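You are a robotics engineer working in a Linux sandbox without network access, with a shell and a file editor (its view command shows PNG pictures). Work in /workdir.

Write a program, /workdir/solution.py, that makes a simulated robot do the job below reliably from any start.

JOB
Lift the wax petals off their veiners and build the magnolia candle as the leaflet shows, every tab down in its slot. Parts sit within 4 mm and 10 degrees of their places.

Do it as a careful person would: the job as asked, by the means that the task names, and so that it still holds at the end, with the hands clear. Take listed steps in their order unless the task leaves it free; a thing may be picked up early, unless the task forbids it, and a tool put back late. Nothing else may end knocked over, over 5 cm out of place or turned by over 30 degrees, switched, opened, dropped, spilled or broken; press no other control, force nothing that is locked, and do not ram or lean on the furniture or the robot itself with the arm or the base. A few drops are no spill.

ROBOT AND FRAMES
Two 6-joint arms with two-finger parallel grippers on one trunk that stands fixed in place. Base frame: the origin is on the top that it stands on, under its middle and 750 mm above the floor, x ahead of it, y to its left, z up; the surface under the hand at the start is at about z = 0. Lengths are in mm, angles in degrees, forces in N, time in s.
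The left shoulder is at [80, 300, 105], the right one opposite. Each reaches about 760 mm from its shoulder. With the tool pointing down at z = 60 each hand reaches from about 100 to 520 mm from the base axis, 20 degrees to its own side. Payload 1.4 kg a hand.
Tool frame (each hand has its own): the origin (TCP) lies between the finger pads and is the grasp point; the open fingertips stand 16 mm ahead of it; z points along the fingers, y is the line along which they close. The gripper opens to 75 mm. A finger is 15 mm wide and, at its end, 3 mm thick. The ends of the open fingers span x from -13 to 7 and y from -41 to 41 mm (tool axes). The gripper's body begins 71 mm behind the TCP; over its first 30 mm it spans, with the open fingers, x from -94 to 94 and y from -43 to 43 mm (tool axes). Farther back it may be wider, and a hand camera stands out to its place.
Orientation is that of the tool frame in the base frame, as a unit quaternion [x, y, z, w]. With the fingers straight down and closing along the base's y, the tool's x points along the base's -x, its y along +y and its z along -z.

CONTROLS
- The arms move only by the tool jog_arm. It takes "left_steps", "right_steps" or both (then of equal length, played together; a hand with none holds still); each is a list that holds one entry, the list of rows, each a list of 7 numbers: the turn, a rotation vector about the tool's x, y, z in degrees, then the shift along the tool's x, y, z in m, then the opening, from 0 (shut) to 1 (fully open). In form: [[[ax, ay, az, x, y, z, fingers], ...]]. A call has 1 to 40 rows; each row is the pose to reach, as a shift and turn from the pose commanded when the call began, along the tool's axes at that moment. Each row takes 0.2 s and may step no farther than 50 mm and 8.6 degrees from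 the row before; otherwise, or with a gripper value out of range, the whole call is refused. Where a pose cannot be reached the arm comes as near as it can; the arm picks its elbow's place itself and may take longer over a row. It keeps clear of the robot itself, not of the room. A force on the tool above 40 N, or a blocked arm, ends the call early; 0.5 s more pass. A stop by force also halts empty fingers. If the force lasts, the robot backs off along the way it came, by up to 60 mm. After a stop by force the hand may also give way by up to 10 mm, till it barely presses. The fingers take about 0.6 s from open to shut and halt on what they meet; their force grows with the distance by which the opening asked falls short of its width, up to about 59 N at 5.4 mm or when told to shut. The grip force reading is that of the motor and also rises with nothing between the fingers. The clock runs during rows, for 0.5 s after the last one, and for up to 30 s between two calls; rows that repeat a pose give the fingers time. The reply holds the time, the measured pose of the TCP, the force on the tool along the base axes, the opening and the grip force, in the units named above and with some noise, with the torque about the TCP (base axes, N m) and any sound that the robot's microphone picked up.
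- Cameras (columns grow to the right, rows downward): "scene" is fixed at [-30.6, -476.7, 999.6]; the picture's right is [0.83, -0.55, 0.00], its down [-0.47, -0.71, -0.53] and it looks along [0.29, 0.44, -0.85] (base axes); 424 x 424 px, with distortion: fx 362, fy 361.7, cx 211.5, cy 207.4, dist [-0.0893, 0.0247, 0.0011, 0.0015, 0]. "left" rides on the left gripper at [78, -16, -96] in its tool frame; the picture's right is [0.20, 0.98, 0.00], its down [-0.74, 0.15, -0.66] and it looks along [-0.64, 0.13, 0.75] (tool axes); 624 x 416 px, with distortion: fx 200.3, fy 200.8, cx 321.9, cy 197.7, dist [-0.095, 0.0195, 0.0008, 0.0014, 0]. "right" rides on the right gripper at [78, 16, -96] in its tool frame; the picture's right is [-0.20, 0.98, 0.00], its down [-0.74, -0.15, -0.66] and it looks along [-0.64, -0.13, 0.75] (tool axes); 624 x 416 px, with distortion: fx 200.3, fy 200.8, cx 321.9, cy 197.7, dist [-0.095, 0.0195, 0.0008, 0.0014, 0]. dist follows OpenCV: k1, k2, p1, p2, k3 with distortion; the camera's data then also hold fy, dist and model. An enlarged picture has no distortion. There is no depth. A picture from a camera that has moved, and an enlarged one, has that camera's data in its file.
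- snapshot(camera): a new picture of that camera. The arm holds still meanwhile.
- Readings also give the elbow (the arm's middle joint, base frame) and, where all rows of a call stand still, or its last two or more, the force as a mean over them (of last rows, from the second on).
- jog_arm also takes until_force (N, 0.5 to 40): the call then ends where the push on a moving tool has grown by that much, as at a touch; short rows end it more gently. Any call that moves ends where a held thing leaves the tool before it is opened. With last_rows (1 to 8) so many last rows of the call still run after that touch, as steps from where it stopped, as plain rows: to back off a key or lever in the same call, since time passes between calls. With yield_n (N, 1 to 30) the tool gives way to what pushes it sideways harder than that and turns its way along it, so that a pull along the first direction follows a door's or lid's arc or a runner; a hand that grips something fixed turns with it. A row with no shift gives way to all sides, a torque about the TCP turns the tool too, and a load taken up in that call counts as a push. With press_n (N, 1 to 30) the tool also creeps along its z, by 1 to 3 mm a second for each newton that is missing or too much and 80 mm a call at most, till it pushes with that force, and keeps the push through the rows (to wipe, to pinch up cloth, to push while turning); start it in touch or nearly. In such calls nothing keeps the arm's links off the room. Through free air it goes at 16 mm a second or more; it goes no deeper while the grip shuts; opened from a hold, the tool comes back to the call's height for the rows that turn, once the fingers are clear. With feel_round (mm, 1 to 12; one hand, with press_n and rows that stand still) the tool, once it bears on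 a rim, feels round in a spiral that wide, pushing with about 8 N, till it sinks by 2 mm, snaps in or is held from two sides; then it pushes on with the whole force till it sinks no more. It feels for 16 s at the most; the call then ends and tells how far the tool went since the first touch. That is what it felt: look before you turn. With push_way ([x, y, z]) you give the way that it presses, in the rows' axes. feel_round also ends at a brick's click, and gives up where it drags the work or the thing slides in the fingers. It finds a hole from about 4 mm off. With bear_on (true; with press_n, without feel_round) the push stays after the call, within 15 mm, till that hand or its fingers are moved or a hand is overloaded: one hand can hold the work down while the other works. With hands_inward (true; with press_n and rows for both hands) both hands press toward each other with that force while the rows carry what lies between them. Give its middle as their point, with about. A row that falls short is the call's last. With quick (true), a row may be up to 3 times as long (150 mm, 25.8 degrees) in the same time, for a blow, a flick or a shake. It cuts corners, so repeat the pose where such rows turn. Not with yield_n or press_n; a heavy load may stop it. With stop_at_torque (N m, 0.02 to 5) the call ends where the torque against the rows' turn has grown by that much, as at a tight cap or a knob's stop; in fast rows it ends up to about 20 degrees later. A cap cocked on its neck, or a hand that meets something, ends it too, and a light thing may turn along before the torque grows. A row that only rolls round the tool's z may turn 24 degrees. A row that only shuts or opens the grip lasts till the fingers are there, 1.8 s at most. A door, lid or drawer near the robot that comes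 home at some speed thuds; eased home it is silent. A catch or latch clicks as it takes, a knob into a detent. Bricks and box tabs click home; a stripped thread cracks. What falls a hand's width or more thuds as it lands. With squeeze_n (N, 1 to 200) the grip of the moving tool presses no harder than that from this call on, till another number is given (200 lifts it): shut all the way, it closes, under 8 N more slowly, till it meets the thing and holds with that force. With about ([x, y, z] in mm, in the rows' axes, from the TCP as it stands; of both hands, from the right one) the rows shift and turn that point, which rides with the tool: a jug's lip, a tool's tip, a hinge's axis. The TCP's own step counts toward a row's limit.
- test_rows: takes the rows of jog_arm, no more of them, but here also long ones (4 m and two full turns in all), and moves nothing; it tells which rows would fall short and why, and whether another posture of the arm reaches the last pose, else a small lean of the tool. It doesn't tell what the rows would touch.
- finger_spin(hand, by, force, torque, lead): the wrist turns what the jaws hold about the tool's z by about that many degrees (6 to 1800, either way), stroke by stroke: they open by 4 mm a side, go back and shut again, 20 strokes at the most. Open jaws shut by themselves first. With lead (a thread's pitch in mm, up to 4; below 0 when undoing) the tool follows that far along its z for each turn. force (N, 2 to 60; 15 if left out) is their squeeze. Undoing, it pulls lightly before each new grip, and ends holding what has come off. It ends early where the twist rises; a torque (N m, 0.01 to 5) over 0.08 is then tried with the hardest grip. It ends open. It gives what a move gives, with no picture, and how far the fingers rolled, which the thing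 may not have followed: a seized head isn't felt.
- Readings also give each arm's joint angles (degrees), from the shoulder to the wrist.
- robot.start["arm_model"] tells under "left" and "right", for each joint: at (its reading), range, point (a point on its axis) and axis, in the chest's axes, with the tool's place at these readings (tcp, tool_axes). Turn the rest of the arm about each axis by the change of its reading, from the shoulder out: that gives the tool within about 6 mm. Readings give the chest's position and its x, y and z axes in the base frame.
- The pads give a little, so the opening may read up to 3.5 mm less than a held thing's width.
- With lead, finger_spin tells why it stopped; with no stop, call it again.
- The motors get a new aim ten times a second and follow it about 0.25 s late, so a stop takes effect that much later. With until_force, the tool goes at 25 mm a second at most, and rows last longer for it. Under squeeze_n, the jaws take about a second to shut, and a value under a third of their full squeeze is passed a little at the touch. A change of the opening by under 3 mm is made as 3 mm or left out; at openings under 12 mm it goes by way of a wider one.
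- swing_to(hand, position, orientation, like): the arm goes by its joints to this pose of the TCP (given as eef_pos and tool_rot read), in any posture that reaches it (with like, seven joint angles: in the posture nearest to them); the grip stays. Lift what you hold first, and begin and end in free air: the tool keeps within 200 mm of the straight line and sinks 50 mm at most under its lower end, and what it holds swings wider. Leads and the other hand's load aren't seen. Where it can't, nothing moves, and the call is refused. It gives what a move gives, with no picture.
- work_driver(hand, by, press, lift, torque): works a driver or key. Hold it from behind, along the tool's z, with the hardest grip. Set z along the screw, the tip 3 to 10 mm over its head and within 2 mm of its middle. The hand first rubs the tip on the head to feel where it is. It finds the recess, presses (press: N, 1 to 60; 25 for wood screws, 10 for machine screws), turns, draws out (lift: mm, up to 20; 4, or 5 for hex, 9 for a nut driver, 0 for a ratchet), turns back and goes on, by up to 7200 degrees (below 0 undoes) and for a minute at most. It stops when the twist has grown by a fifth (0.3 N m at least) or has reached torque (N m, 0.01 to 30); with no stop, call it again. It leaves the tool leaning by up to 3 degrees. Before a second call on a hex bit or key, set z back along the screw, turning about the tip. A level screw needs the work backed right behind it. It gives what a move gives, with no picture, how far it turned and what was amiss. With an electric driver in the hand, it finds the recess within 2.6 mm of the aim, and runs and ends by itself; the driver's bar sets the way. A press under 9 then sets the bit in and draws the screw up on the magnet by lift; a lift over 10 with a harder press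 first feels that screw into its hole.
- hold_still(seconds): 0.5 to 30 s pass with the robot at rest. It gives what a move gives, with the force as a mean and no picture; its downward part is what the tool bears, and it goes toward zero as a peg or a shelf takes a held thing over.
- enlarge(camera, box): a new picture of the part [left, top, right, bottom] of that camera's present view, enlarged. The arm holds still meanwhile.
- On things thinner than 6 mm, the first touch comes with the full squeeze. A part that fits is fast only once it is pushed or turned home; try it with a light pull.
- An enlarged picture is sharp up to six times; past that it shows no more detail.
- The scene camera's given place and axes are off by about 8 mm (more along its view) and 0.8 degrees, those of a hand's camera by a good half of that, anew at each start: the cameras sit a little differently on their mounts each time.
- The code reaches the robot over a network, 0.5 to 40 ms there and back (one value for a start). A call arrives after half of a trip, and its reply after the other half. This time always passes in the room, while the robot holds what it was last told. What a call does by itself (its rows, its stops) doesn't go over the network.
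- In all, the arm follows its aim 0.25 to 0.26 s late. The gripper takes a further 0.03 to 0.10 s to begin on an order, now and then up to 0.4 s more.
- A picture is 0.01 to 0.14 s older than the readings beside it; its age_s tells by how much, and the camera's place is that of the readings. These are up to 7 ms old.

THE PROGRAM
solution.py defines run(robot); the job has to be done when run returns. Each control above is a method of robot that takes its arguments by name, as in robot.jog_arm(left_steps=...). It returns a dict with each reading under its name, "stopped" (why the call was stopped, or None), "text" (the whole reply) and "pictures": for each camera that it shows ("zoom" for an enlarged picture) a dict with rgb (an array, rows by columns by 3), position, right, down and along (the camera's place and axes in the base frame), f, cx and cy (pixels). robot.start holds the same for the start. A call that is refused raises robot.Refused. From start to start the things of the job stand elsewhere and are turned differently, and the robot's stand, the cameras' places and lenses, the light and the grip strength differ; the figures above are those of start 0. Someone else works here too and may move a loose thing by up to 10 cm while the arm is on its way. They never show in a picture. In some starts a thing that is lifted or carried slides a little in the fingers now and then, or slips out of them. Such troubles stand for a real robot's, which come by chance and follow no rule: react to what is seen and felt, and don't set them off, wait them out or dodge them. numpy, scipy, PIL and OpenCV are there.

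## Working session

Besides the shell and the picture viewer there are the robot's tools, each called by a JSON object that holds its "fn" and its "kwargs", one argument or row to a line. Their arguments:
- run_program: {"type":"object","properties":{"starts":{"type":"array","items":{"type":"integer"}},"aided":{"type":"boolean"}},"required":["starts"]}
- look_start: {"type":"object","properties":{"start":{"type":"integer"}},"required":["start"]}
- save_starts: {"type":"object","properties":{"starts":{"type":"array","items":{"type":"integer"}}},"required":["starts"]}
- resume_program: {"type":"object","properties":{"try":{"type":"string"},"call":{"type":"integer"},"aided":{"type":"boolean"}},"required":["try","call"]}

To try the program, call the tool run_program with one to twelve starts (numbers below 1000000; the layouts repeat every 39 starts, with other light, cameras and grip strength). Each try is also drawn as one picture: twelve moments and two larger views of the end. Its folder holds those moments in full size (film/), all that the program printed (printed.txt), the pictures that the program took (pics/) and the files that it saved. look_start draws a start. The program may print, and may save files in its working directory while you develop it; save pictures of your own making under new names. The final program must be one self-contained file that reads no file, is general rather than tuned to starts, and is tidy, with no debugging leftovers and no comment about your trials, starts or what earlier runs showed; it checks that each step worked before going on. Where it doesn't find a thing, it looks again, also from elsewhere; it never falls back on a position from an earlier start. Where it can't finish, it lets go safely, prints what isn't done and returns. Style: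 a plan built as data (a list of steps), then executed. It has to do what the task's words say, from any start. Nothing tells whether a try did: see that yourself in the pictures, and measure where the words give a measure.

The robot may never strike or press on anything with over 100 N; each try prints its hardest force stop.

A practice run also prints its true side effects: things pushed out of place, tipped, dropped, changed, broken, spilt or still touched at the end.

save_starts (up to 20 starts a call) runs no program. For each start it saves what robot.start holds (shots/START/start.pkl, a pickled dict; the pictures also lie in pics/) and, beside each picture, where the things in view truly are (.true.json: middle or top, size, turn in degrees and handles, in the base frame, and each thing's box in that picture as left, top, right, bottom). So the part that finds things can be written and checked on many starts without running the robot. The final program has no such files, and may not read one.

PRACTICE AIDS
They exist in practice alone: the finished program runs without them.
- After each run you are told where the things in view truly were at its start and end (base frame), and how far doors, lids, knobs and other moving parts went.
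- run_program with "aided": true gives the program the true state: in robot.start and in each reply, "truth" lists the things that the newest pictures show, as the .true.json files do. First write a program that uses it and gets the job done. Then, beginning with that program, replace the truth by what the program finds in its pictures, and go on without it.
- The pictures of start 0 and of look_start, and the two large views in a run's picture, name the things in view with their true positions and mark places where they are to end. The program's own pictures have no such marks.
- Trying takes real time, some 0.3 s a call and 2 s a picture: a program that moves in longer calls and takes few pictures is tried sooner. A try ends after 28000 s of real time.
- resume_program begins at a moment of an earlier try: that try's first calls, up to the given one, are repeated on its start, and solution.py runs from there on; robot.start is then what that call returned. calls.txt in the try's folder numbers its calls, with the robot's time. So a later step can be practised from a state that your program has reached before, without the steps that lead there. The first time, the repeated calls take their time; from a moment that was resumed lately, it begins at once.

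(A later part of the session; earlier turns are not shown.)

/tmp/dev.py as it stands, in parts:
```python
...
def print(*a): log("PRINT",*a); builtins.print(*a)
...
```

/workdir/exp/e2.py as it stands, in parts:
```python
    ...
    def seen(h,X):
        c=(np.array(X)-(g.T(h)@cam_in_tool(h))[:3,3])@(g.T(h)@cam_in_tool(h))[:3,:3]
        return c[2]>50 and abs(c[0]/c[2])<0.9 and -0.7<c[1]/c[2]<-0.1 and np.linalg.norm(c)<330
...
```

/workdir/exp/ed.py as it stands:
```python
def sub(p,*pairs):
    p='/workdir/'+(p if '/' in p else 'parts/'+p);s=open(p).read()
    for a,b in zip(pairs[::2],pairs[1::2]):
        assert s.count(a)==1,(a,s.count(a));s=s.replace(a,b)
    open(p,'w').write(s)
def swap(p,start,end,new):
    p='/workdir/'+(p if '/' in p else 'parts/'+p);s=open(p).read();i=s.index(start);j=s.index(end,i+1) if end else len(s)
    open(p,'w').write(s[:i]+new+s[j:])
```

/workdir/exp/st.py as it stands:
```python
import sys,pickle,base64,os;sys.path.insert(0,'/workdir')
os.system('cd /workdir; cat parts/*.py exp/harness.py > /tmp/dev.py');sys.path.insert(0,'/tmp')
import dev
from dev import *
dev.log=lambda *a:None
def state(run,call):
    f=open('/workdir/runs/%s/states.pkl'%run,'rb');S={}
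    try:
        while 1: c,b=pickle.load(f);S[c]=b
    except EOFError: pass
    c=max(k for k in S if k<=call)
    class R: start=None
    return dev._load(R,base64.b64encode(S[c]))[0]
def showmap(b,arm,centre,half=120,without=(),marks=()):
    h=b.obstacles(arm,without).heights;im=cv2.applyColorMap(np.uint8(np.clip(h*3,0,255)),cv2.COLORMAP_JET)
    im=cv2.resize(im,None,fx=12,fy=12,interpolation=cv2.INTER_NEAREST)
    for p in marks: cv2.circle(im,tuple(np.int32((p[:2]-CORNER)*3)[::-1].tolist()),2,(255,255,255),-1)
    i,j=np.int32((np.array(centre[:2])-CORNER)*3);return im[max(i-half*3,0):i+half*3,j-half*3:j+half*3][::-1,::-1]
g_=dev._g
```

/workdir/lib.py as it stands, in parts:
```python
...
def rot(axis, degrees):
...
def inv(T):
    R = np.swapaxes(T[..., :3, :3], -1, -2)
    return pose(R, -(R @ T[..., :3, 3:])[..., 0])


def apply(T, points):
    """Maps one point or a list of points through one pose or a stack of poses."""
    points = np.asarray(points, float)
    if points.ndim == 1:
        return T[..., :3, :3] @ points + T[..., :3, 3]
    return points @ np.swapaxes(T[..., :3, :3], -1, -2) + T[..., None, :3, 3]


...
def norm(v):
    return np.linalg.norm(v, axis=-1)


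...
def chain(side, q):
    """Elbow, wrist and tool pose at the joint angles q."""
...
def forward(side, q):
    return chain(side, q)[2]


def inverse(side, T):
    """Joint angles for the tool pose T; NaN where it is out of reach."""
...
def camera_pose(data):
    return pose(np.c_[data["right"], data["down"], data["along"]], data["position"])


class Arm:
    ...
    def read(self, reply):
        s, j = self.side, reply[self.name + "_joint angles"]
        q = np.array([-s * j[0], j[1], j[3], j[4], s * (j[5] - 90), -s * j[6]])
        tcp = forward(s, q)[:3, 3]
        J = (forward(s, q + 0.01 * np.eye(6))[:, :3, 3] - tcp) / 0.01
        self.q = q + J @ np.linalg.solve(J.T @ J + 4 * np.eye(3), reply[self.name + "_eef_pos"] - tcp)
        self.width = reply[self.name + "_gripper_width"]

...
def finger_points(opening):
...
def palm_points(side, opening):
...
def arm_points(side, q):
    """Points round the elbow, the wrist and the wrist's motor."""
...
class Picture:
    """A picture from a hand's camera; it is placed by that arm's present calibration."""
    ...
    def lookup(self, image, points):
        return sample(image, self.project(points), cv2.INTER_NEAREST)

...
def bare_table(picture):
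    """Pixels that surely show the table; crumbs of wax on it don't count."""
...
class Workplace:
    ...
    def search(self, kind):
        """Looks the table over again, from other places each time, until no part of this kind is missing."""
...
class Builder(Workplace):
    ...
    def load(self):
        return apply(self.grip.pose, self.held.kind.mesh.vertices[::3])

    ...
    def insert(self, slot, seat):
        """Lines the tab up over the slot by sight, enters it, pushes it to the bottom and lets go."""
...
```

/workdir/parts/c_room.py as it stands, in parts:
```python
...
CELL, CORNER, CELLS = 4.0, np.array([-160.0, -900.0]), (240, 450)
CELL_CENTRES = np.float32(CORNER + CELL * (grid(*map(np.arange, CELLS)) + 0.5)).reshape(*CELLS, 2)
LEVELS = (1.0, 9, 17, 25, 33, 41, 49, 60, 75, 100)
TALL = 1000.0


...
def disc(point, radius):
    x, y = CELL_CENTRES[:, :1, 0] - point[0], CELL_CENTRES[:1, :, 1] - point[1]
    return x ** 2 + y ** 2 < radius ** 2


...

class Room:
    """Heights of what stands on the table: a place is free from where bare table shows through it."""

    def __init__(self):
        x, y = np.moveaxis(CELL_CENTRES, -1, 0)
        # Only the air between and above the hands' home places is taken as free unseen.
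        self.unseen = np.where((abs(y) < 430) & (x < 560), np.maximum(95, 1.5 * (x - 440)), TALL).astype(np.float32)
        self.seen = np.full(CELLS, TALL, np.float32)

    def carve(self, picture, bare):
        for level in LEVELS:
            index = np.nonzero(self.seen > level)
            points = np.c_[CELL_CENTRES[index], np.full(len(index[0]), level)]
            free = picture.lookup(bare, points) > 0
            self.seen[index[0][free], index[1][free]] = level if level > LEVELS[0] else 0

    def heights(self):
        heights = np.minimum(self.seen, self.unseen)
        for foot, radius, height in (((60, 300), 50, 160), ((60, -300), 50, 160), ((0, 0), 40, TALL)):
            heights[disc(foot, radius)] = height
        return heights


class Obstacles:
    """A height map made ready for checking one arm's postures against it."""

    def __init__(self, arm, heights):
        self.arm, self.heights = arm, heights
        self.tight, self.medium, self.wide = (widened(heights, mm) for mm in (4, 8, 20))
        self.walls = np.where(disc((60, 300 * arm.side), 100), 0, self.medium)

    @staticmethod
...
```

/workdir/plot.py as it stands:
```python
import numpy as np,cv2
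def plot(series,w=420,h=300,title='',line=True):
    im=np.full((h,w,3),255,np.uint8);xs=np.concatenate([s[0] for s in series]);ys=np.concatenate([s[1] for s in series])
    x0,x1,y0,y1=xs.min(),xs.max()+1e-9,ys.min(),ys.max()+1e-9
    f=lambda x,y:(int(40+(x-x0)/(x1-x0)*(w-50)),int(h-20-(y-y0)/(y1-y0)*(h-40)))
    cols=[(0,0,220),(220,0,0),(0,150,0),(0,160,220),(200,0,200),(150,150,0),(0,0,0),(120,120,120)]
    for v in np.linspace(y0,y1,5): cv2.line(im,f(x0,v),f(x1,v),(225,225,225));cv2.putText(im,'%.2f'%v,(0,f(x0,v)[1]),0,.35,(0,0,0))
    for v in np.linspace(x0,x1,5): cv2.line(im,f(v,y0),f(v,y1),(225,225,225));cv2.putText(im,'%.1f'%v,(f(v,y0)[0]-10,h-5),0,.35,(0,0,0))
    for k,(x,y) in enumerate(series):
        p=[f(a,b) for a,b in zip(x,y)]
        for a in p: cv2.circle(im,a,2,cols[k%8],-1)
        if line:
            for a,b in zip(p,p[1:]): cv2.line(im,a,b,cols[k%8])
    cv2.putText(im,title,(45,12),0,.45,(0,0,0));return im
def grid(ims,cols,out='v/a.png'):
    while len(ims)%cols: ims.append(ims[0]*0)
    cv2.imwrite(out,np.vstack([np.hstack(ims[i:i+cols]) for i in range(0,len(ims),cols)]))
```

```bash
cd /workdir/exp && cat > q6.py <<'E'
import sys,pickle,re;sys.path.insert(0,'/workdir')
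from lib import *
from collections import Counter
D=pickle.load(open('../runs/028_start0/body.pkl','rb'))
free=[];bad=[];c=Counter()
for Q,o,t in D:
    m=re.search(r'\(row (\d+): ([^;]*); short by ([\d.]+) mm and ([\d.]+)',t)
    if not m: c[t[:30]]+=1;free+=[(q,o) for q in Q[8:]];continue
    k=int(m[1])-1;c[m[2]]+=1
    if 'body' in m[2]: bad.append((Q[k],o,float(m[3]),float(m[4])))
    free+=[(q,o) for q in Q[min(8,k):k]]
print(c,len(free),len(bad))
pickle.dump((free,bad),open('body2.pkl','wb'))
def seg(P,a,b):
    d=(b-a)[...,None,:];t=np.clip(((P-a[...,None,:])*d).sum(-1)/(d*d).sum(-1),0,1);return norm(P-a[...,None,:]-t[...,None]*d)
def feats(q,o):
    e,w,T=chain(1,q);P=apply(T,np.r_[finger_points(o*75),palm_points(1,o*75)])
    sh=np.array([60,300,105.])+rot('z',q[0])@[20,0,0]
    A=np.r_[np.linspace(e,w,8),arm_points(1,q)[-4:]]
    return [seg(P,np.array([60,300,0.]),np.array([60,300,105.])).min(),seg(P,sh,e).min(),norm(P[:,:2]).min(),norm(A[:,:2]).min(),(norm(P[:,:2])+np.maximum(P[:,2]-50,0)).min(),seg(P[-8:],e,w).min()]
F=np.array([feats(*x) for x in free[::2]]);B=np.array([feats(*x[:2]) for x in bad])
np.set_printoptions(precision=0,suppress=True,linewidth=160)
print('free min',np.percentile(F,[0,.1,.5,2],axis=0))
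for x,b in list(zip(bad,B))[:45]: print(x[0],x[2:],b,forward(1,x[0])[:3,3])
E
python3 q6.py
```

```text
Counter({'every row is in reach': 912, "the arm would meet the robot's body": 274, 'joint 4 at its end (1 is at the shoulder)': 8, 'joint 6 at its end (1 is at the shoulder)': 5, 'joint 4, 6 at its end (1 is at the shoulder)': 1}) 21201 274
free min [[50. 30.  1.  1. 50. 60.]
 [59. 37.  2.  7. 62. 62.]
 [68. 43.  4. 15. 74. 63.]
 [78. 53. 10. 24. 98. 65.]]
[-48. -38. 139.  74.  17. 104.] (6.0, 0.0) [ 68.  50. 217. 221. 300.  83.] [221. 257. 107.]
[  3. -37. 144.  41. -14.  21.] (9.0, 0.0) [ 63.  44. 326. 297. 377.  83.] [266. 287.  77.]
[ 16. -41. 145.  39. -26.   5.] (9.0, 0.0) [ 64.  46. 302. 273. 370.  82.] [271. 287.  97.]
[ 33. -49. 144.  65.  -6.  72.] (9.0, 0.0) [ 67.  51. 332. 221. 404.  83.] [162. 397.  81.]
[-18. -38. 134.  69.  40.  -2.] (6.0, 0.0) [ 71.  32. 303. 304. 443.  72.] [202. 366. 139.]
[-102.    0.   80.   70.    0.   -6.] (26.0, 4.0) [264. 174.  17.  18. 205.  73.] [-14. -25. 241.]
[-97.  -3.  84.  71.   1.  60.] (17.0, 6.0) [311. 234.   1.  25. 217.  80.] [ 59. -35. 244.]
[-110.    0.   80.   70.    0.  -23.] (77.0, 10.0) [282. 193.  12.  40. 233.  76.] [-69. -11. 242.]
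[-76. -39. 137.  55.   7.  -3.] (6.0, 0.0) [ 58.  41. 103. 109. 189.  80.] [119. 137. 101.]
[-46. -21. 138.  56. -15.   3.] (3.0, 0.0) [ 63.  41. 161. 242. 172.  78.] [141. 155.  57.]
[-88. -13. 147.  10.  -7.  97.] (11.0, 0.0) [215. 196.   4.  49.  50.  83.] [ 92. -29.  44.]
[115. -34. 134.  63. -37.  17.] (8.0, 0.0) [ 65.  41. 334. 217. 446.  75.] [ 82. 469. 122.]
[-14. -32. 135.  69.   0.  17.] (8.0, 0.0) [ 67.  31. 291. 306. 345.  73.] [181. 284.  87.]
[-103.    0.   80.   70.   -0.   29.] (23.0, 5.0) [271. 182.   8.  20. 204.  74.] [  2. -34. 243.]
[-46. -50. 139.  73.   2. -32.] (3.0, 0.0) [ 66.  49. 195. 223. 249.  78.] [117. 214.  98.]
[ 73. -28. 133.  71.   8.  -4.] (4.0, 0.0) [ 77.  34. 319. 204. 446.  72.] [ 74. 421.  90.]
[-82. -34. 152.  49.  12.  55.] (7.0, 0.0) [ 88.  73. 129.  90. 158.  82.] [149. 170.  32.]
[-32. -40. 146.  66.   7. -97.] (10.0, 0.0) [ 77.  58. 156. 276. 254.  83.] [168. 207.  56.]
[-94. -14. 111.  70.  -4. 101.] (6.0, 2.0) [225. 201.  24.  13. 158.  83.] [ 74.  32. 153.]
[-100.    0.   80.   70.    0.   56.] (18.0, 5.0) [320. 232.   2.  20. 207.  80.] [ 36. -51. 250.]
[-79. -32. 154.  14.   0.   9.] (7.0, 0.0) [105. 100.  70.  88. 105.  83.] [114.  51.  45.]
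[-80. -48. 146.  69.  25.  71.] (8.0, 0.0) [ 75.  57. 164. 122. 255.  80.] [185. 213. 103.]
[-86. -43. 157.  43.  30.  83.] (5.0, 0.0) [118. 102. 132.  90. 173.  83.] [192. 149.  70.]
[-100.    0.   80.   70.   -0.   -5.] (16.0, 3.0) [264. 173.  12.  18. 206.  73.] [ -3. -28. 241.]
[-95.   4. 127.  64.  18.  94.] (3.0, 0.0) [157. 140.  44.  26.  51.  83.] [134.  83.  42.]
[-99.   0.  80.  70.   0.  57.] (16.0, 5.0) [322. 235.   4.  21. 210.  80.] [ 39. -52. 251.]
[-115.    0.   80.   70.    0.   22.] (88.0, 19.0) [264. 174.  16.  61. 240.  73.] [-67. -11. 242.]
[-14. -34. 135.  63.   1.  18.] (4.0, 0.0) [ 68.  40. 289. 306. 347.  76.] [210. 279.  95.]
[ -63.   19.  115.   51.  -36. -100.] (4.0, 0.0) [249. 231.  63. 192.  63.  83.] [ 87. -40.  45.]
[ 26. -47. 146.  66.  26.  42.] (4.0, 0.0) [ 76.  64. 354. 243. 456.  74.] [105. 434.  94.]
[ 36. -25. 142.  43. -23.  12.] (6.0, 0.0) [ 65.  47. 341. 247. 408.  82.] [250. 368.  56.]
[ 28. -29. 131.  76.  40. -24.] (3.0, 0.0) [ 72.  38. 306. 253. 424.  75.] [116. 435. 131.]
[-99.   2.  82.  71.   3.  33.] (9.0, 2.0) [269. 180.   7.  14. 195.  74.] [ 38. -33. 223.]
[-106.    0.   80.   70.   -0.  -11.] (53.0, 8.0) [268. 178.   6.  30. 200.  74.] [-41. -19. 241.]
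[-100.    0.   80.   70.    0.   26.] (5.0, 1.0) [267. 177.   4.  19. 193.  73.] [ 18. -35. 243.]
[ 18. -40. 131.  84.  -5.  34.] (13.0, 1.0) [ 60.  41. 308. 267. 386.  66.] [133. 335. 120.]
[-101.    0.   80.   70.    0.   33.] (12.0, 3.0) [276. 187.   4.  18. 193.  75.] [ 17. -37. 244.]
[ 14. -19. 137.  66.   9.  20.] (4.0, 0.0) [ 73.  43. 346. 283. 391.  74.] [169. 369.  62.]
[-104.    0.   80.   70.    0.  -49.] (24.0, 2.0) [320. 243.   4.  24. 205.  82.] [-58. -27. 248.]
[ 44. -43. 148.  61. -37.   1.] (10.0, 0.0) [ 56.  38. 256. 198. 362.  73.] [200. 295.  81.]
[-98.   0.  80.  70.   0.  -4.] (4.0, 1.0) [263. 172.  17.  24. 214.  73.] [  9. -29. 241.]
[-104.    0.   80.   70.    0.   45.] (34.0, 9.0) [296. 208.   3.  22. 196.  77.] [  9. -42. 247.]
[-101.    0.   80.   70.    0.   14.] (5.0, 1.0) [259. 169.  17.  19. 200.  72.] [  9. -30. 241.]
[-106.    0.   80.   70.    0.   21.] (38.0, 8.0) [263. 173.   9.  31. 213.  73.] [-19. -26. 242.]
[ 16. -49. 133.  76.  40.  -9.] (10.0, 0.0) [ 67.  27. 296. 271. 422.  70.] [117. 423. 157.]
```

```bash
cd /workdir/exp && cat > q7.py <<'E'
import sys,pickle,re;sys.path.insert(0,'/workdir')
from lib import *
from plot import plot,grid as G
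free,bad=pickle.load(open('body2.pkl','rb'))
def pts(q,o):
    e,w,T=chain(1,q);return np.r_[apply(T,np.r_[finger_points(o*75),palm_points(1,o*75)]),arm_points(1,q)[4:]]
FP=[pts(*x) for x in free];BP=[pts(*x[:2]) for x in bad]
F=np.concatenate(FP)
ims=[]
for c in ((60,300),(0,0)):
    r=norm(F[:,:2]-c);k=r<130;s=[(r[k][::3],F[k][::3,2])]
    ims.append(plot(s,w=600,h=500,line=False))
k=(F[:,2]>130)&(norm(F[:,:2])<130);ims.append(plot([(F[k,0],F[k,1])],w=600,h=500,line=False))
G(ims,3,'/workdir/v/a.png')
FP=np.array([p[-60:] for p in FP]);BP=np.array([p[-60:] for p in BP])
FP=np.array([pts(*x) for x in free[::3]]);BP=np.array([pts(*x[:2]) for x in bad])
def hit(P,c,R,H): return ((norm(P[...,:2]-c)<R)&(P[...,2]<H)).any(1)
for R1,H1,R2,H2,R3 in [(58,168,48,1000,48),(70,170,80,100,60),(75,170,85,100,60),(80,170,90,100,60),(85,170,95,110,65),(90,170,100,110,70),(80,190,100,80,70)]:
    f=lambda P:np.array([hit(P,(60,300),R1,H1),hit(P,(0,0),R2,H2),hit(P,(0,0),R3,1000)])
    b=f(BP);print(R1,H1,R2,H2,R3,'bad missed',(~b.any(0)).sum(),'free lost',f(FP).mean(1).round(3))
b=f(BP).any(0)
for x,k in zip(bad,b):
    if not k: print(x[0].round(),x[2:],forward(1,x[0])[:3,3].round())
E
python3 q7.py
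```

```text
58 168 48 1000 48 bad missed 59 free lost [0.01 0.14 0.14]
70 170 80 100 60 bad missed 25 free lost [0.024 0.029 0.181]
75 170 85 100 60 bad missed 21 free lost [0.033 0.035 0.181]
80 170 90 100 60 bad missed 17 free lost [0.041 0.041 0.181]
85 170 95 110 65 bad missed 14 free lost [0.049 0.056 0.199]
90 170 100 110 70 bad missed 11 free lost [0.058 0.062 0.219]
80 190 100 80 70 bad missed 9 free lost [0.061 0.029 0.219]
[-82. -34. 152.  49.  12.  55.] (7.0, 0.0) [149. 170.  32.]
[-86. -43. 157.  43.  30.  83.] (5.0, 0.0) [192. 149.  70.]
[ 51. -16. 132.  81. -34.  12.] (8.0, 0.0) [185. 316. 111.]
[-44. -23. 141.  81.  37.  56.] (3.0, 1.0) [205. 339. 120.]
[ 72. -29. 139.  68.   9. -57.] (10.0, 0.0) [109. 419.  63.]
[ 66. -31. 147.  53.  11. -38.] (5.0, 0.0) [112. 433.  35.]
[-52. -24. 147.  44.  43. -44.] (4.0, 0.0) [235. 225.  44.]
[  9. -34. 131.  78.  -1.   9.] (5.0, 0.0) [161. 320. 111.]
[ 92. -15. 143.  52.  -1. -53.] (4.0, 0.0) [ 91. 460.  17.]
```

View /workdir/v/a.png

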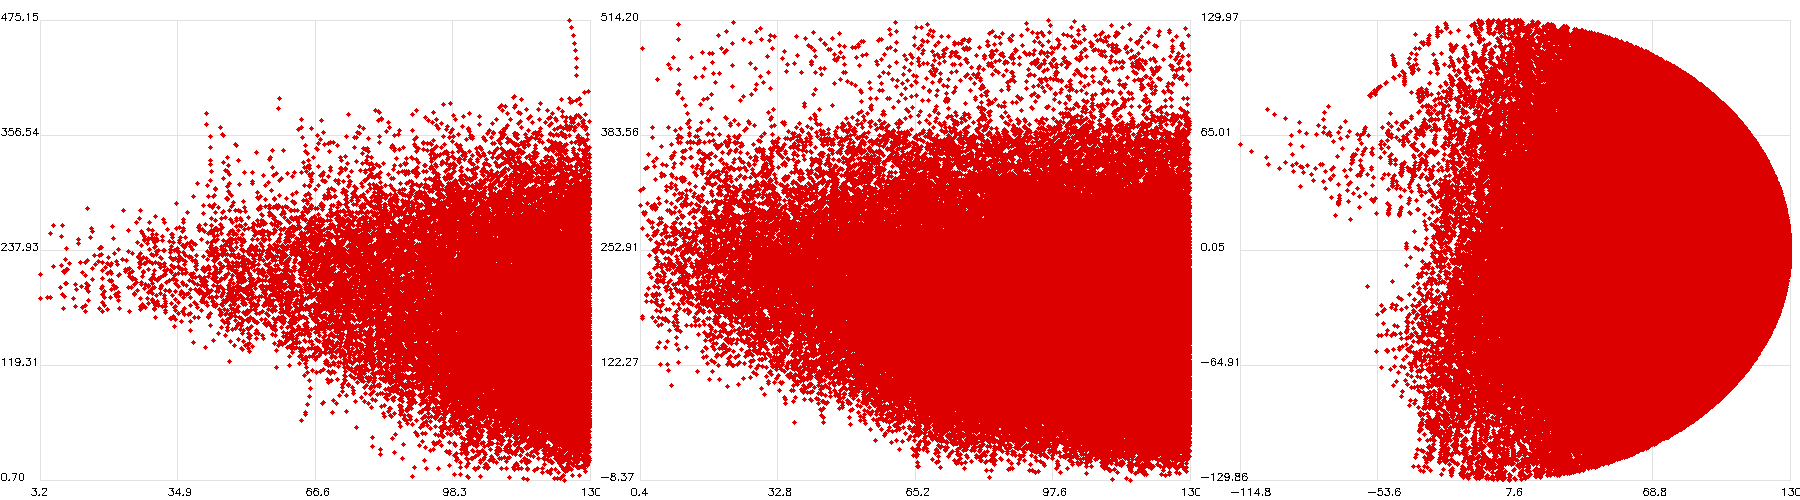

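```bash
cd /workdir && grep -n -B3 -A4 -E "isn't where|no free way" runs/021_*/log.txt | grep -v -E "back_off|fetch|settle|see_" | sed 's/runs.021_//;s/log.txt//;s/  */ /g' | cut -c1-175 | head -70
```

```text
start0/-292-[428 665s] identify -> [192.7 -71.33 4.73] pink petal 0.86 [226.58 -70.23 11.22] yaw -179 tilt 59.8 roll 0.3
start0/-293-[430 668s] inspect -> left pink petal True 0.94 [226.01 -69.14 10.23] yaw -179 tilt 59.6 roll 0.6 low 2.29 true [191.0, -71.0, 2.0] yaw 179.0 tilt 59
start0/-294-[430 668s] choose -> pink petal None [226.01 -69.14 10.23] left B phi 28 side 0 at [23.62 -0. 31.47] left 8.1
start0/:295:[432 676s] PRINT seat pink petal 2 of 5: the pink petal isn't where it was
start0/-298-[435 681s] scan [199.71 -69.4 7.19]
start0/-299-[438 684s] identify -> [277.4 -63.1 4.73] pink petal 0.91 [309.33 -61.38 10.4 ] yaw -178 tilt 59.8 roll 0.3
--
start0/-444-[644 1046s] inspect -> right pink petal True 0.88 [347.9 -65.48 7.35] yaw 85 tilt 59.6 roll -0.2 low -0.55 true [340.0, -50.0, 2.0] yaw 83.0 tilt 59
start0/-445-[644 1046s] choose -> pink petal None [347.9 -65.48 7.35] left B phi 60 side -20 at [ 2.36 -2.41 -9.13] TAB left 2.8
start0/:446:[649 1063s] PRINT seat pink petal 4 of 5: the pink petal isn't where it was
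start0/-449-[654 1071s] inspect -> left pink petal True 0.83 [348.48 -67.32 10.74] yaw 85 tilt 60.0 roll -1.0 low 2.85 true [340.0, -50.0, 2.0] yaw 83.0 tilt 59
start0/-450-[654 1071s] choose -> pink petal None [348.48 -67.32 10.74] left B phi 60 side -20 at [ 2.36 -2.41 -9.13] TAB left 2.8
start0/:451:[656 1079s] PRINT seat pink petal 4 of 5: the pink petal isn't where it was
start0/-454-[662 1092s] inspect -> left pink petal True 0.94 [348.28 -66.98 10.65] yaw 85 tilt 60.5 roll 0.3 low 2.34 true [340.0, -50.0, 2.0] yaw 83.0 tilt 59
start0/-455-[662 1092s] choose -> pink petal None [348.28 -66.98 10.65] left B phi 60 side -20 at [ 2.36 -2.41 -9.13] TAB left 2.8
start0/:456:[664 1100s] PRINT seat pink petal 4 of 5: the pink petal isn't where it was
start0/-459-[669 1108s] inspect -> left pink petal True 0.90 [348.61 -67.09 10.7 ] yaw 85 tilt 60.0 roll -0.1 low 2.81 true [340.0, -50.0, 2.0] yaw 83.0 tilt 59
start0/-460-[669 1108s] choose -> pink petal None [348.61 -67.09 10.7 ] right A phi 88 side 0 at [ 1.1 0. -7.48] TAB left 2.8
--
start10/-433-[598 1021s] inspect -> left pink petal True 0.89 [438.24 304.11 8.96] yaw 55 tilt 59.4 roll -0.2 low 1.02 true [450.0, 318.0, 2.0] yaw 54.0 tilt 59
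start10/-434-[598 1021s] choose -> pink petal None [438.24 304.11 8.96] left A phi 88 side 0 at [ 1.1 0. -7.48] TAB left 1.2
start10/:435:[600 1027s] PRINT seat pink petal 5 of 5: the pink petal isn't where it was
start10/-438-[605 1036s] inspect -> left pink petal True 0.86 [438.06 304.03 9.25] yaw 55 tilt 59.8 roll -0.1 low 1.38 true [450.0, 318.0, 2.0] yaw 54.0 tilt 59
start10/-439-[605 1036s] choose -> pink petal None [438.06 304.03 9.25] left A phi 88 side 0 at [ 1.1 0. -7.48] TAB left 1.2
--
start11/-178-[282 453s] inspect -> right white petal True 0.87 [110.73 37.06 14.91] yaw -117 tilt 39.2 roll -0.4 low 3.24 true [103.0, 11.0, 2.0] yaw -116.0 tilt 39
start11/-179-[282 453s] choose -> white petal None [110.73 37.06 14.91] left A phi 67 side 0 at [ -0.71 0. -11.57] TAB left 1.1
start11/:180:[284 461s] PRINT seat white petal 5 of 5: there is no free way for the left arm
start11/-183-[290 472s] inspect -> left white petal True 0.88 [109.44 34.51 14.94] yaw -118 tilt 37.9 roll -0.4 low 3.10 true [103.0, 11.0, 2.0] yaw -116.0 tilt 39
start11/-184-[290 472s] choose -> white petal None [109.44 34.51 14.94] right B phi 39 side 0 at [ 0.47 -0. -13.63] TAB left 1.1
--
start11/-524-[817 1402s] inspect -> right pink petal True 0.86 [ 459.2 -128.28 9.35] yaw -56 tilt 59.8 roll 0.2 low 1.47 true [479.0, -138.0, 2.0] yaw -55.0 tilt 59
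start11/-525-[817 1402s] choose -> pink petal None [ 459.2 -128.28 9.35] left A phi 88 side 0 at [ 1.1 0. -7.48] TAB left 2.8
start11/:526:[818 1407s] PRINT seat pink petal 4 of 5: there is no free way for the left arm
start11/-529-[825 1420s] inspect -> right pink petal True 0.78 [ 459.78 -127.67 8.84] yaw -56 tilt 58.8 roll -0.8 low 0.74 true [479.0, -138.0, 2.0] yaw -55.0 tilt 59
start11/-530-[825 1420s] choose -> pink petal None [ 459.78 -127.67 8.84] left A phi 88 side 0 at [ 1.1 0. -7.48] TAB left 2.8
```

```bash
cd /workdir && ls runs/021_start2/pics | head -8; ls runs/021_start2/pics | wc -l; cat runs/021_start2/pics/$(ls runs/021_start2/pics | grep json | sed -n 12p) | head -c 700; echo; cat exp/ed.py exp/replay.py; du -sh runs; df -h . | tail -1
```

```text
000_left.json
000_left.png
000_right.json
000_right.png
000_scene.json
000_scene.png
002_left.json
002_left.png
492
{"position": [323.6, 115.4, 249.3], "right": [0.9077, -0.1273, 0.4], "down": [-0.2053, -0.9658, 0.1585], "along": [0.3661, -0.226, -0.9027], "f": 483.4, "cx": 529.3, "cy": 376.8, "age_s": 0.034}
def sub(p,*pairs):
    p='/workdir/'+(p if '/' in p else 'parts/'+p);s=open(p).read()
    for a,b in zip(pairs[::2],pairs[1::2]):
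        assert s.count(a)==1,(a,s.count(a));s=s.replace(a,b)
    open(p,'w').write(s)
def swap(p,start,end,new):
    p='/workdir/'+(p if '/' in p else 'parts/'+p);s=open(p).read();i=s.index(start);j=s.index(end,i+1) if end else len(s)
    open(p,'w').write(s[:i]+new+s[j:])
import sys,re,pickle,numpy as np,cv2,time
sys.path.insert(0,'/workdir')
import lib
from lib import *
import shot
np.set_printoptions(precision=2,suppress=True,linewidth=190)
KINDS={k.name:k for k in SLOTS}
class RA(Arm):
    mount=None
    def __init__(s,r): s.name=r['arm'];s.side=SIDES[s.name];s.offsets=r['offsets'];s.mount=r['mount'];s.balance=r['balance'];s.q=r['q'];s.width=r['width']
def pic(r):
    p=Picture(RA(r),dict(rgb=np.ascontiguousarray(cv2.imdecode(r['jpg'],1)[:,:,::-1]),f=r['focal'][0],cx=r['centre'][0],cy=r['centre'][1]));p.call=r['call'];return p
def insertions(run):
    S=shot.load(run);out=[];cur=None
    for line in open('/workdir/runs/%s/log.txt'%run):
        m=re.match(r'\[(\d+) \d+s\] +(\w+) ?(.*)',line)
        if not m: continue
        n,what,rest=int(m[1]),m[2],m[3]
        if what=='insert': cur=dict(run=run,slot=int(rest),recs=[],outcome=None,after=None);out.append(cur)
        elif cur and what=='see_held' and 'foot' in rest: cur['recs'].append(S[n])
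        elif cur and what=='PRINT': cur['outcome']='enter' if 'enter' in rest else 'down' if 'go down' in rest else 'other';cur=None
        elif cur and what=='check_seated': cur['outcome']='ok';cur['after']=S[n];cur=None
    out=[c for c in out if c['recs']]
    for c in out:
        f=c['recs'][0]['fits'];c['kind']=KINDS[f[1]['body'][0][0].replace(' crown','')];c['base']=f[0]['prior'][0];c['seated']=[]
        for name,P in f[0]['body'][1:]:
            k=KINDS[name.replace(' crown','')];c['seated'].append((k,int(np.argmin([norm(apply(P,k.foot)[:2]-s[:2,3]) for s in SLOTS[k]]))))
        c['grip']=Estimate(inv(c['recs'][0]['tool'])@f[1]['prior'][0],f[1]['prior'][1])
        c['entered']=[any('crown' in g['body'][0][0] for g in r['fits'][1:]) for r in c['recs']]
        for r in c['recs']+[c['after']]*(c['after'] is not None): r['fits']=[dict(pose=g['pose'],score=g['score']) for g in r['fits']]
    return out
def att(T): return np.degrees([np.arctan2(-T[0,1],T[1,1]),np.arctan2(-T[2,0],T[2,2]),np.arcsin(T[2,1])])
3.3G	runs
/dev/vda        252G  4.8G   77G   6% /
```

```bash
cd /workdir && cp -r parts src/parts_021 && cd exp && python3 - <<'E'
from ed import *
swap('c_room.py','class Room:','class Obstacles:','''class Room:
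    """Heights of what stands on the table: a place is free once bare table has shown through it."""

    def __init__(self):
        x, y = np.moveaxis(CELL_CENTRES, -1, 0)
        # Only the air between and above the hands' home places is taken as free unseen.
        self.unseen = np.where((abs(y) < 430) & (x < 560), np.maximum(95, 1.5 * (x - 440)), TALL).astype(np.float32)
        self.seen = np.full(CELLS, TALL, np.float32)
        self.solid = np.ones((len(LEVELS),) + CELLS, bool)

    def carve(self, picture, bare):
        level, i, j = index = np.nonzero(self.solid & (LEVELS[:, None, None] < self.seen))
        self.solid[index] = picture.lookup(bare, np.c_[CELL_CENTRES[i, j], LEVELS[level]]) == 0
        standing = np.logical_and.accumulate(self.solid).sum(0)
        jutting = (self.solid * np.where(LEVELS < OVERHANG, np.arange(1, len(LEVELS) + 1), 0)[:, None, None]).max(0)
        self.seen = np.minimum(self.seen, np.float32([0, *LEVELS[1:], TALL])[np.maximum(standing, jutting)])

    def heights(self):
        heights = np.minimum(self.seen, self.unseen)
        for foot, radius, height in ROBOT_BODY:
            heights[disc(foot, radius)] = height
        return heights


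''')
sub('c_room.py','LEVELS = (1.0, 9, 17, 25, 33, 41, 49, 60, 75, 100)\nTALL = 1000.0\n','''LEVELS = np.array([1.0, 9, 17, 25, 33, 41, 49, 60, 75, 100])
OVERHANG = 45.0     # up to this height a thing may jut out over free table
TALL = 1000.0
ROBOT_BODY = (((60, 300), 62, 165), ((60, -300), 62, 165), ((0, 0), 50, 130), ((-60, 0), 55, TALL))
''')
E
cat > q8.py <<'E'
from st import *
import json,glob
def pictures(run,b,upto):
    d='/workdir/runs/%s/'%run;log=open(d+'log.txt').read().split('\n');calls=[l.split() for l in open(d+'calls.txt')]
    first=int([l for l in log if '] scan' in l][0].split()[0][1:])
    for f in sorted(glob.glob(d+'pics/*.json')):
        n=int(os.path.basename(f)[:3]);j=json.load(open(f))
        if n<first or n>upto or 'scene' in f: continue
        if 'zoom' in f and not any(l.startswith('[%d '%n) and ('inspect' in l or 'identify' in l) for l in log): continue
        C=camera_pose(j);U,_,V=np.linalg.svd(C[:3,:3]);C[:3,:3]=U@V
        from shot import load
        name=f.split('_')[-1][:-5]
        if name=='zoom': name=S[max(k for k in S if k<=n)]['arm']
        arm=next(a for a in b.arms if a.name==name);arm.q=inverse(arm.side,C@inv(arm.nominal_mount));arm.width=75
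        yield Picture(arm,dict(j,rgb=cv2.imread(f[:-4]+'png')[:,:,::-1].copy()))
from shot import load
ims=[]
for run,call in (('021_start2',515),('021_start7',308)):
    S=load(run);b=state(run,call);old=b.room.seen.copy();r=Room();t=time.time();n=0
    for p in pictures(run,b,call): r.carve(p,bare_table(p));n+=1
    print(n,time.time()-t)
    for h in (old,r.seen):
        im=cv2.applyColorMap(np.uint8(np.clip(h*3,0,255)),cv2.COLORMAP_JET)[45:185,80:370][::-1,::-1];ims.append(cv2.resize(im,None,fx=3.3,fy=3.3,interpolation=0))
cv2.imwrite('/workdir/v/a.png',np.vstack([np.hstack(ims[:2]),np.hstack(ims[2:])]))
E
python3 q8.py
```

```text
Traceback (most recent call last):
  File "/workdir/exp/q8.py", line 20, in <module>
    for p in pictures(run,b,call): r.carve(p,bare_table(p));n+=1
                                             ~~~~~~~~~~^^^
  File "/tmp/dev.py", line 837, in bare_table
    crumb, doubt = (cv2.getStructuringElement(cv2.MORPH_ELLIPSE, (2 * round(mm * picture.focal[0]) + 1,) * 2)
    ^^^^^^^^^^^^
  File "/tmp/dev.py", line 837, in <genexpr>
    crumb, doubt = (cv2.getStructuringElement(cv2.MORPH_ELLIPSE, (2 * round(mm * picture.focal[0]) + 1,) * 2)
                                                                      ~~~~~^^^^^^^^^^^^^^^^^^^^^^^
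ValueError: cannot convert float NaN to integer
```

View /workdir/v/a.png

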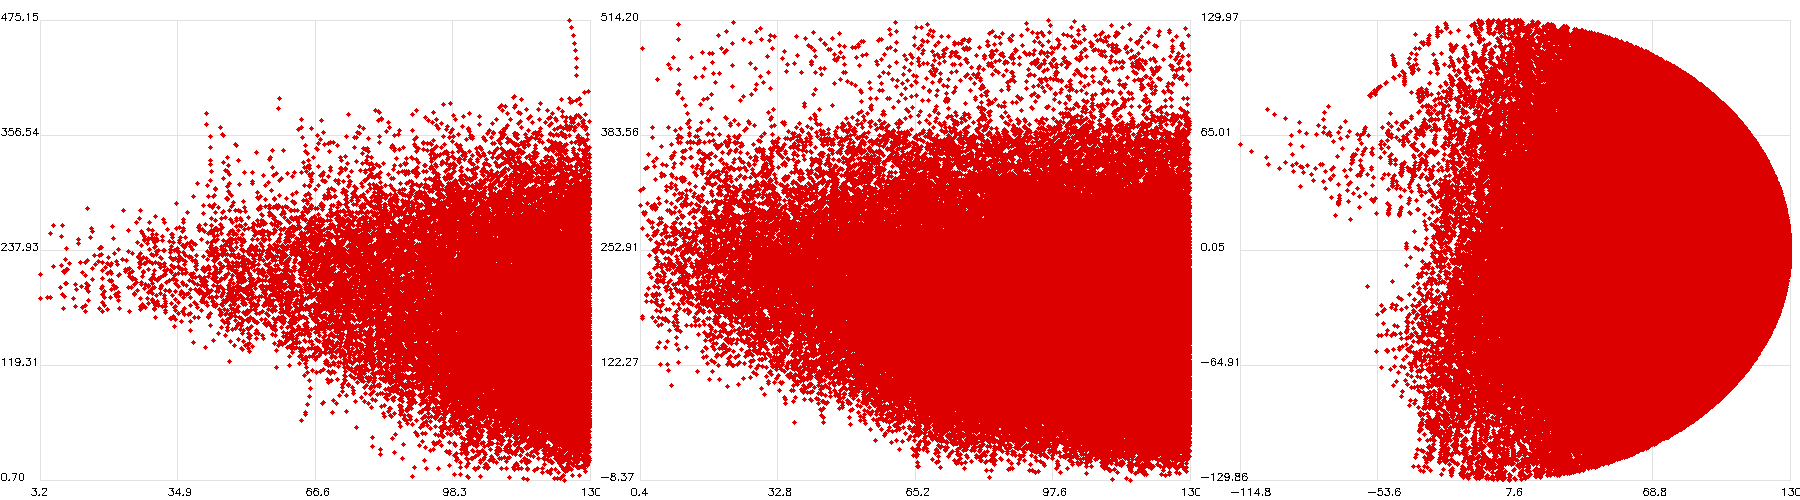

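```bash
cd /workdir/exp && ls ../runs/021_start2/pics | grep png | sed -n '4,12p;240,246p' | tr '\n' ' '; grep -n -E "snapshot|enlarge" ../runs/021_start2/calls.txt | head -9 | tr '\n' ' '
```

```text
002_left.png 005_right.png 009_left.png 010_zoom.png 013_zoom.png 015_zoom.png 016_left.png 020_zoom.png 023_zoom.png 753_zoom.png 755_zoom.png 757_zoom.png 759_zoom.png 761_zoom.png 764_zoom.png 766_zoom.png 2:2 0.8 s snapshot 5:5 4.7 s snapshot 8:8 10.8 s snapshot 9:9 10.8 s enlarge 11:11 14.8 s enlarge 13:13 16.7 s enlarge 14:14 16.9 s snapshot 17:17 23.4 s enlarge 19:19 27.1 s enlarge 
```

```bash
cd /workdir/exp && python3 - <<'E'
s=open('q8.py').read()
s=s.replace("for f in sorted(glob.glob(d+'pics/*.json')):\n        n=int(os.path.basename(f)[:3]);","ns=[int(c[0]) for c in calls if c[-1] in('snapshot','enlarge')]\n    for n,f in zip(ns,sorted(glob.glob(d+'pics/*.json'))[3:]):\n        ").replace("        from shot import load\n","")
open('q8.py','w').write(s)
E
python3 q8.py
```

```text
48 3.5265257358551025
33 2.5893361568450928
```

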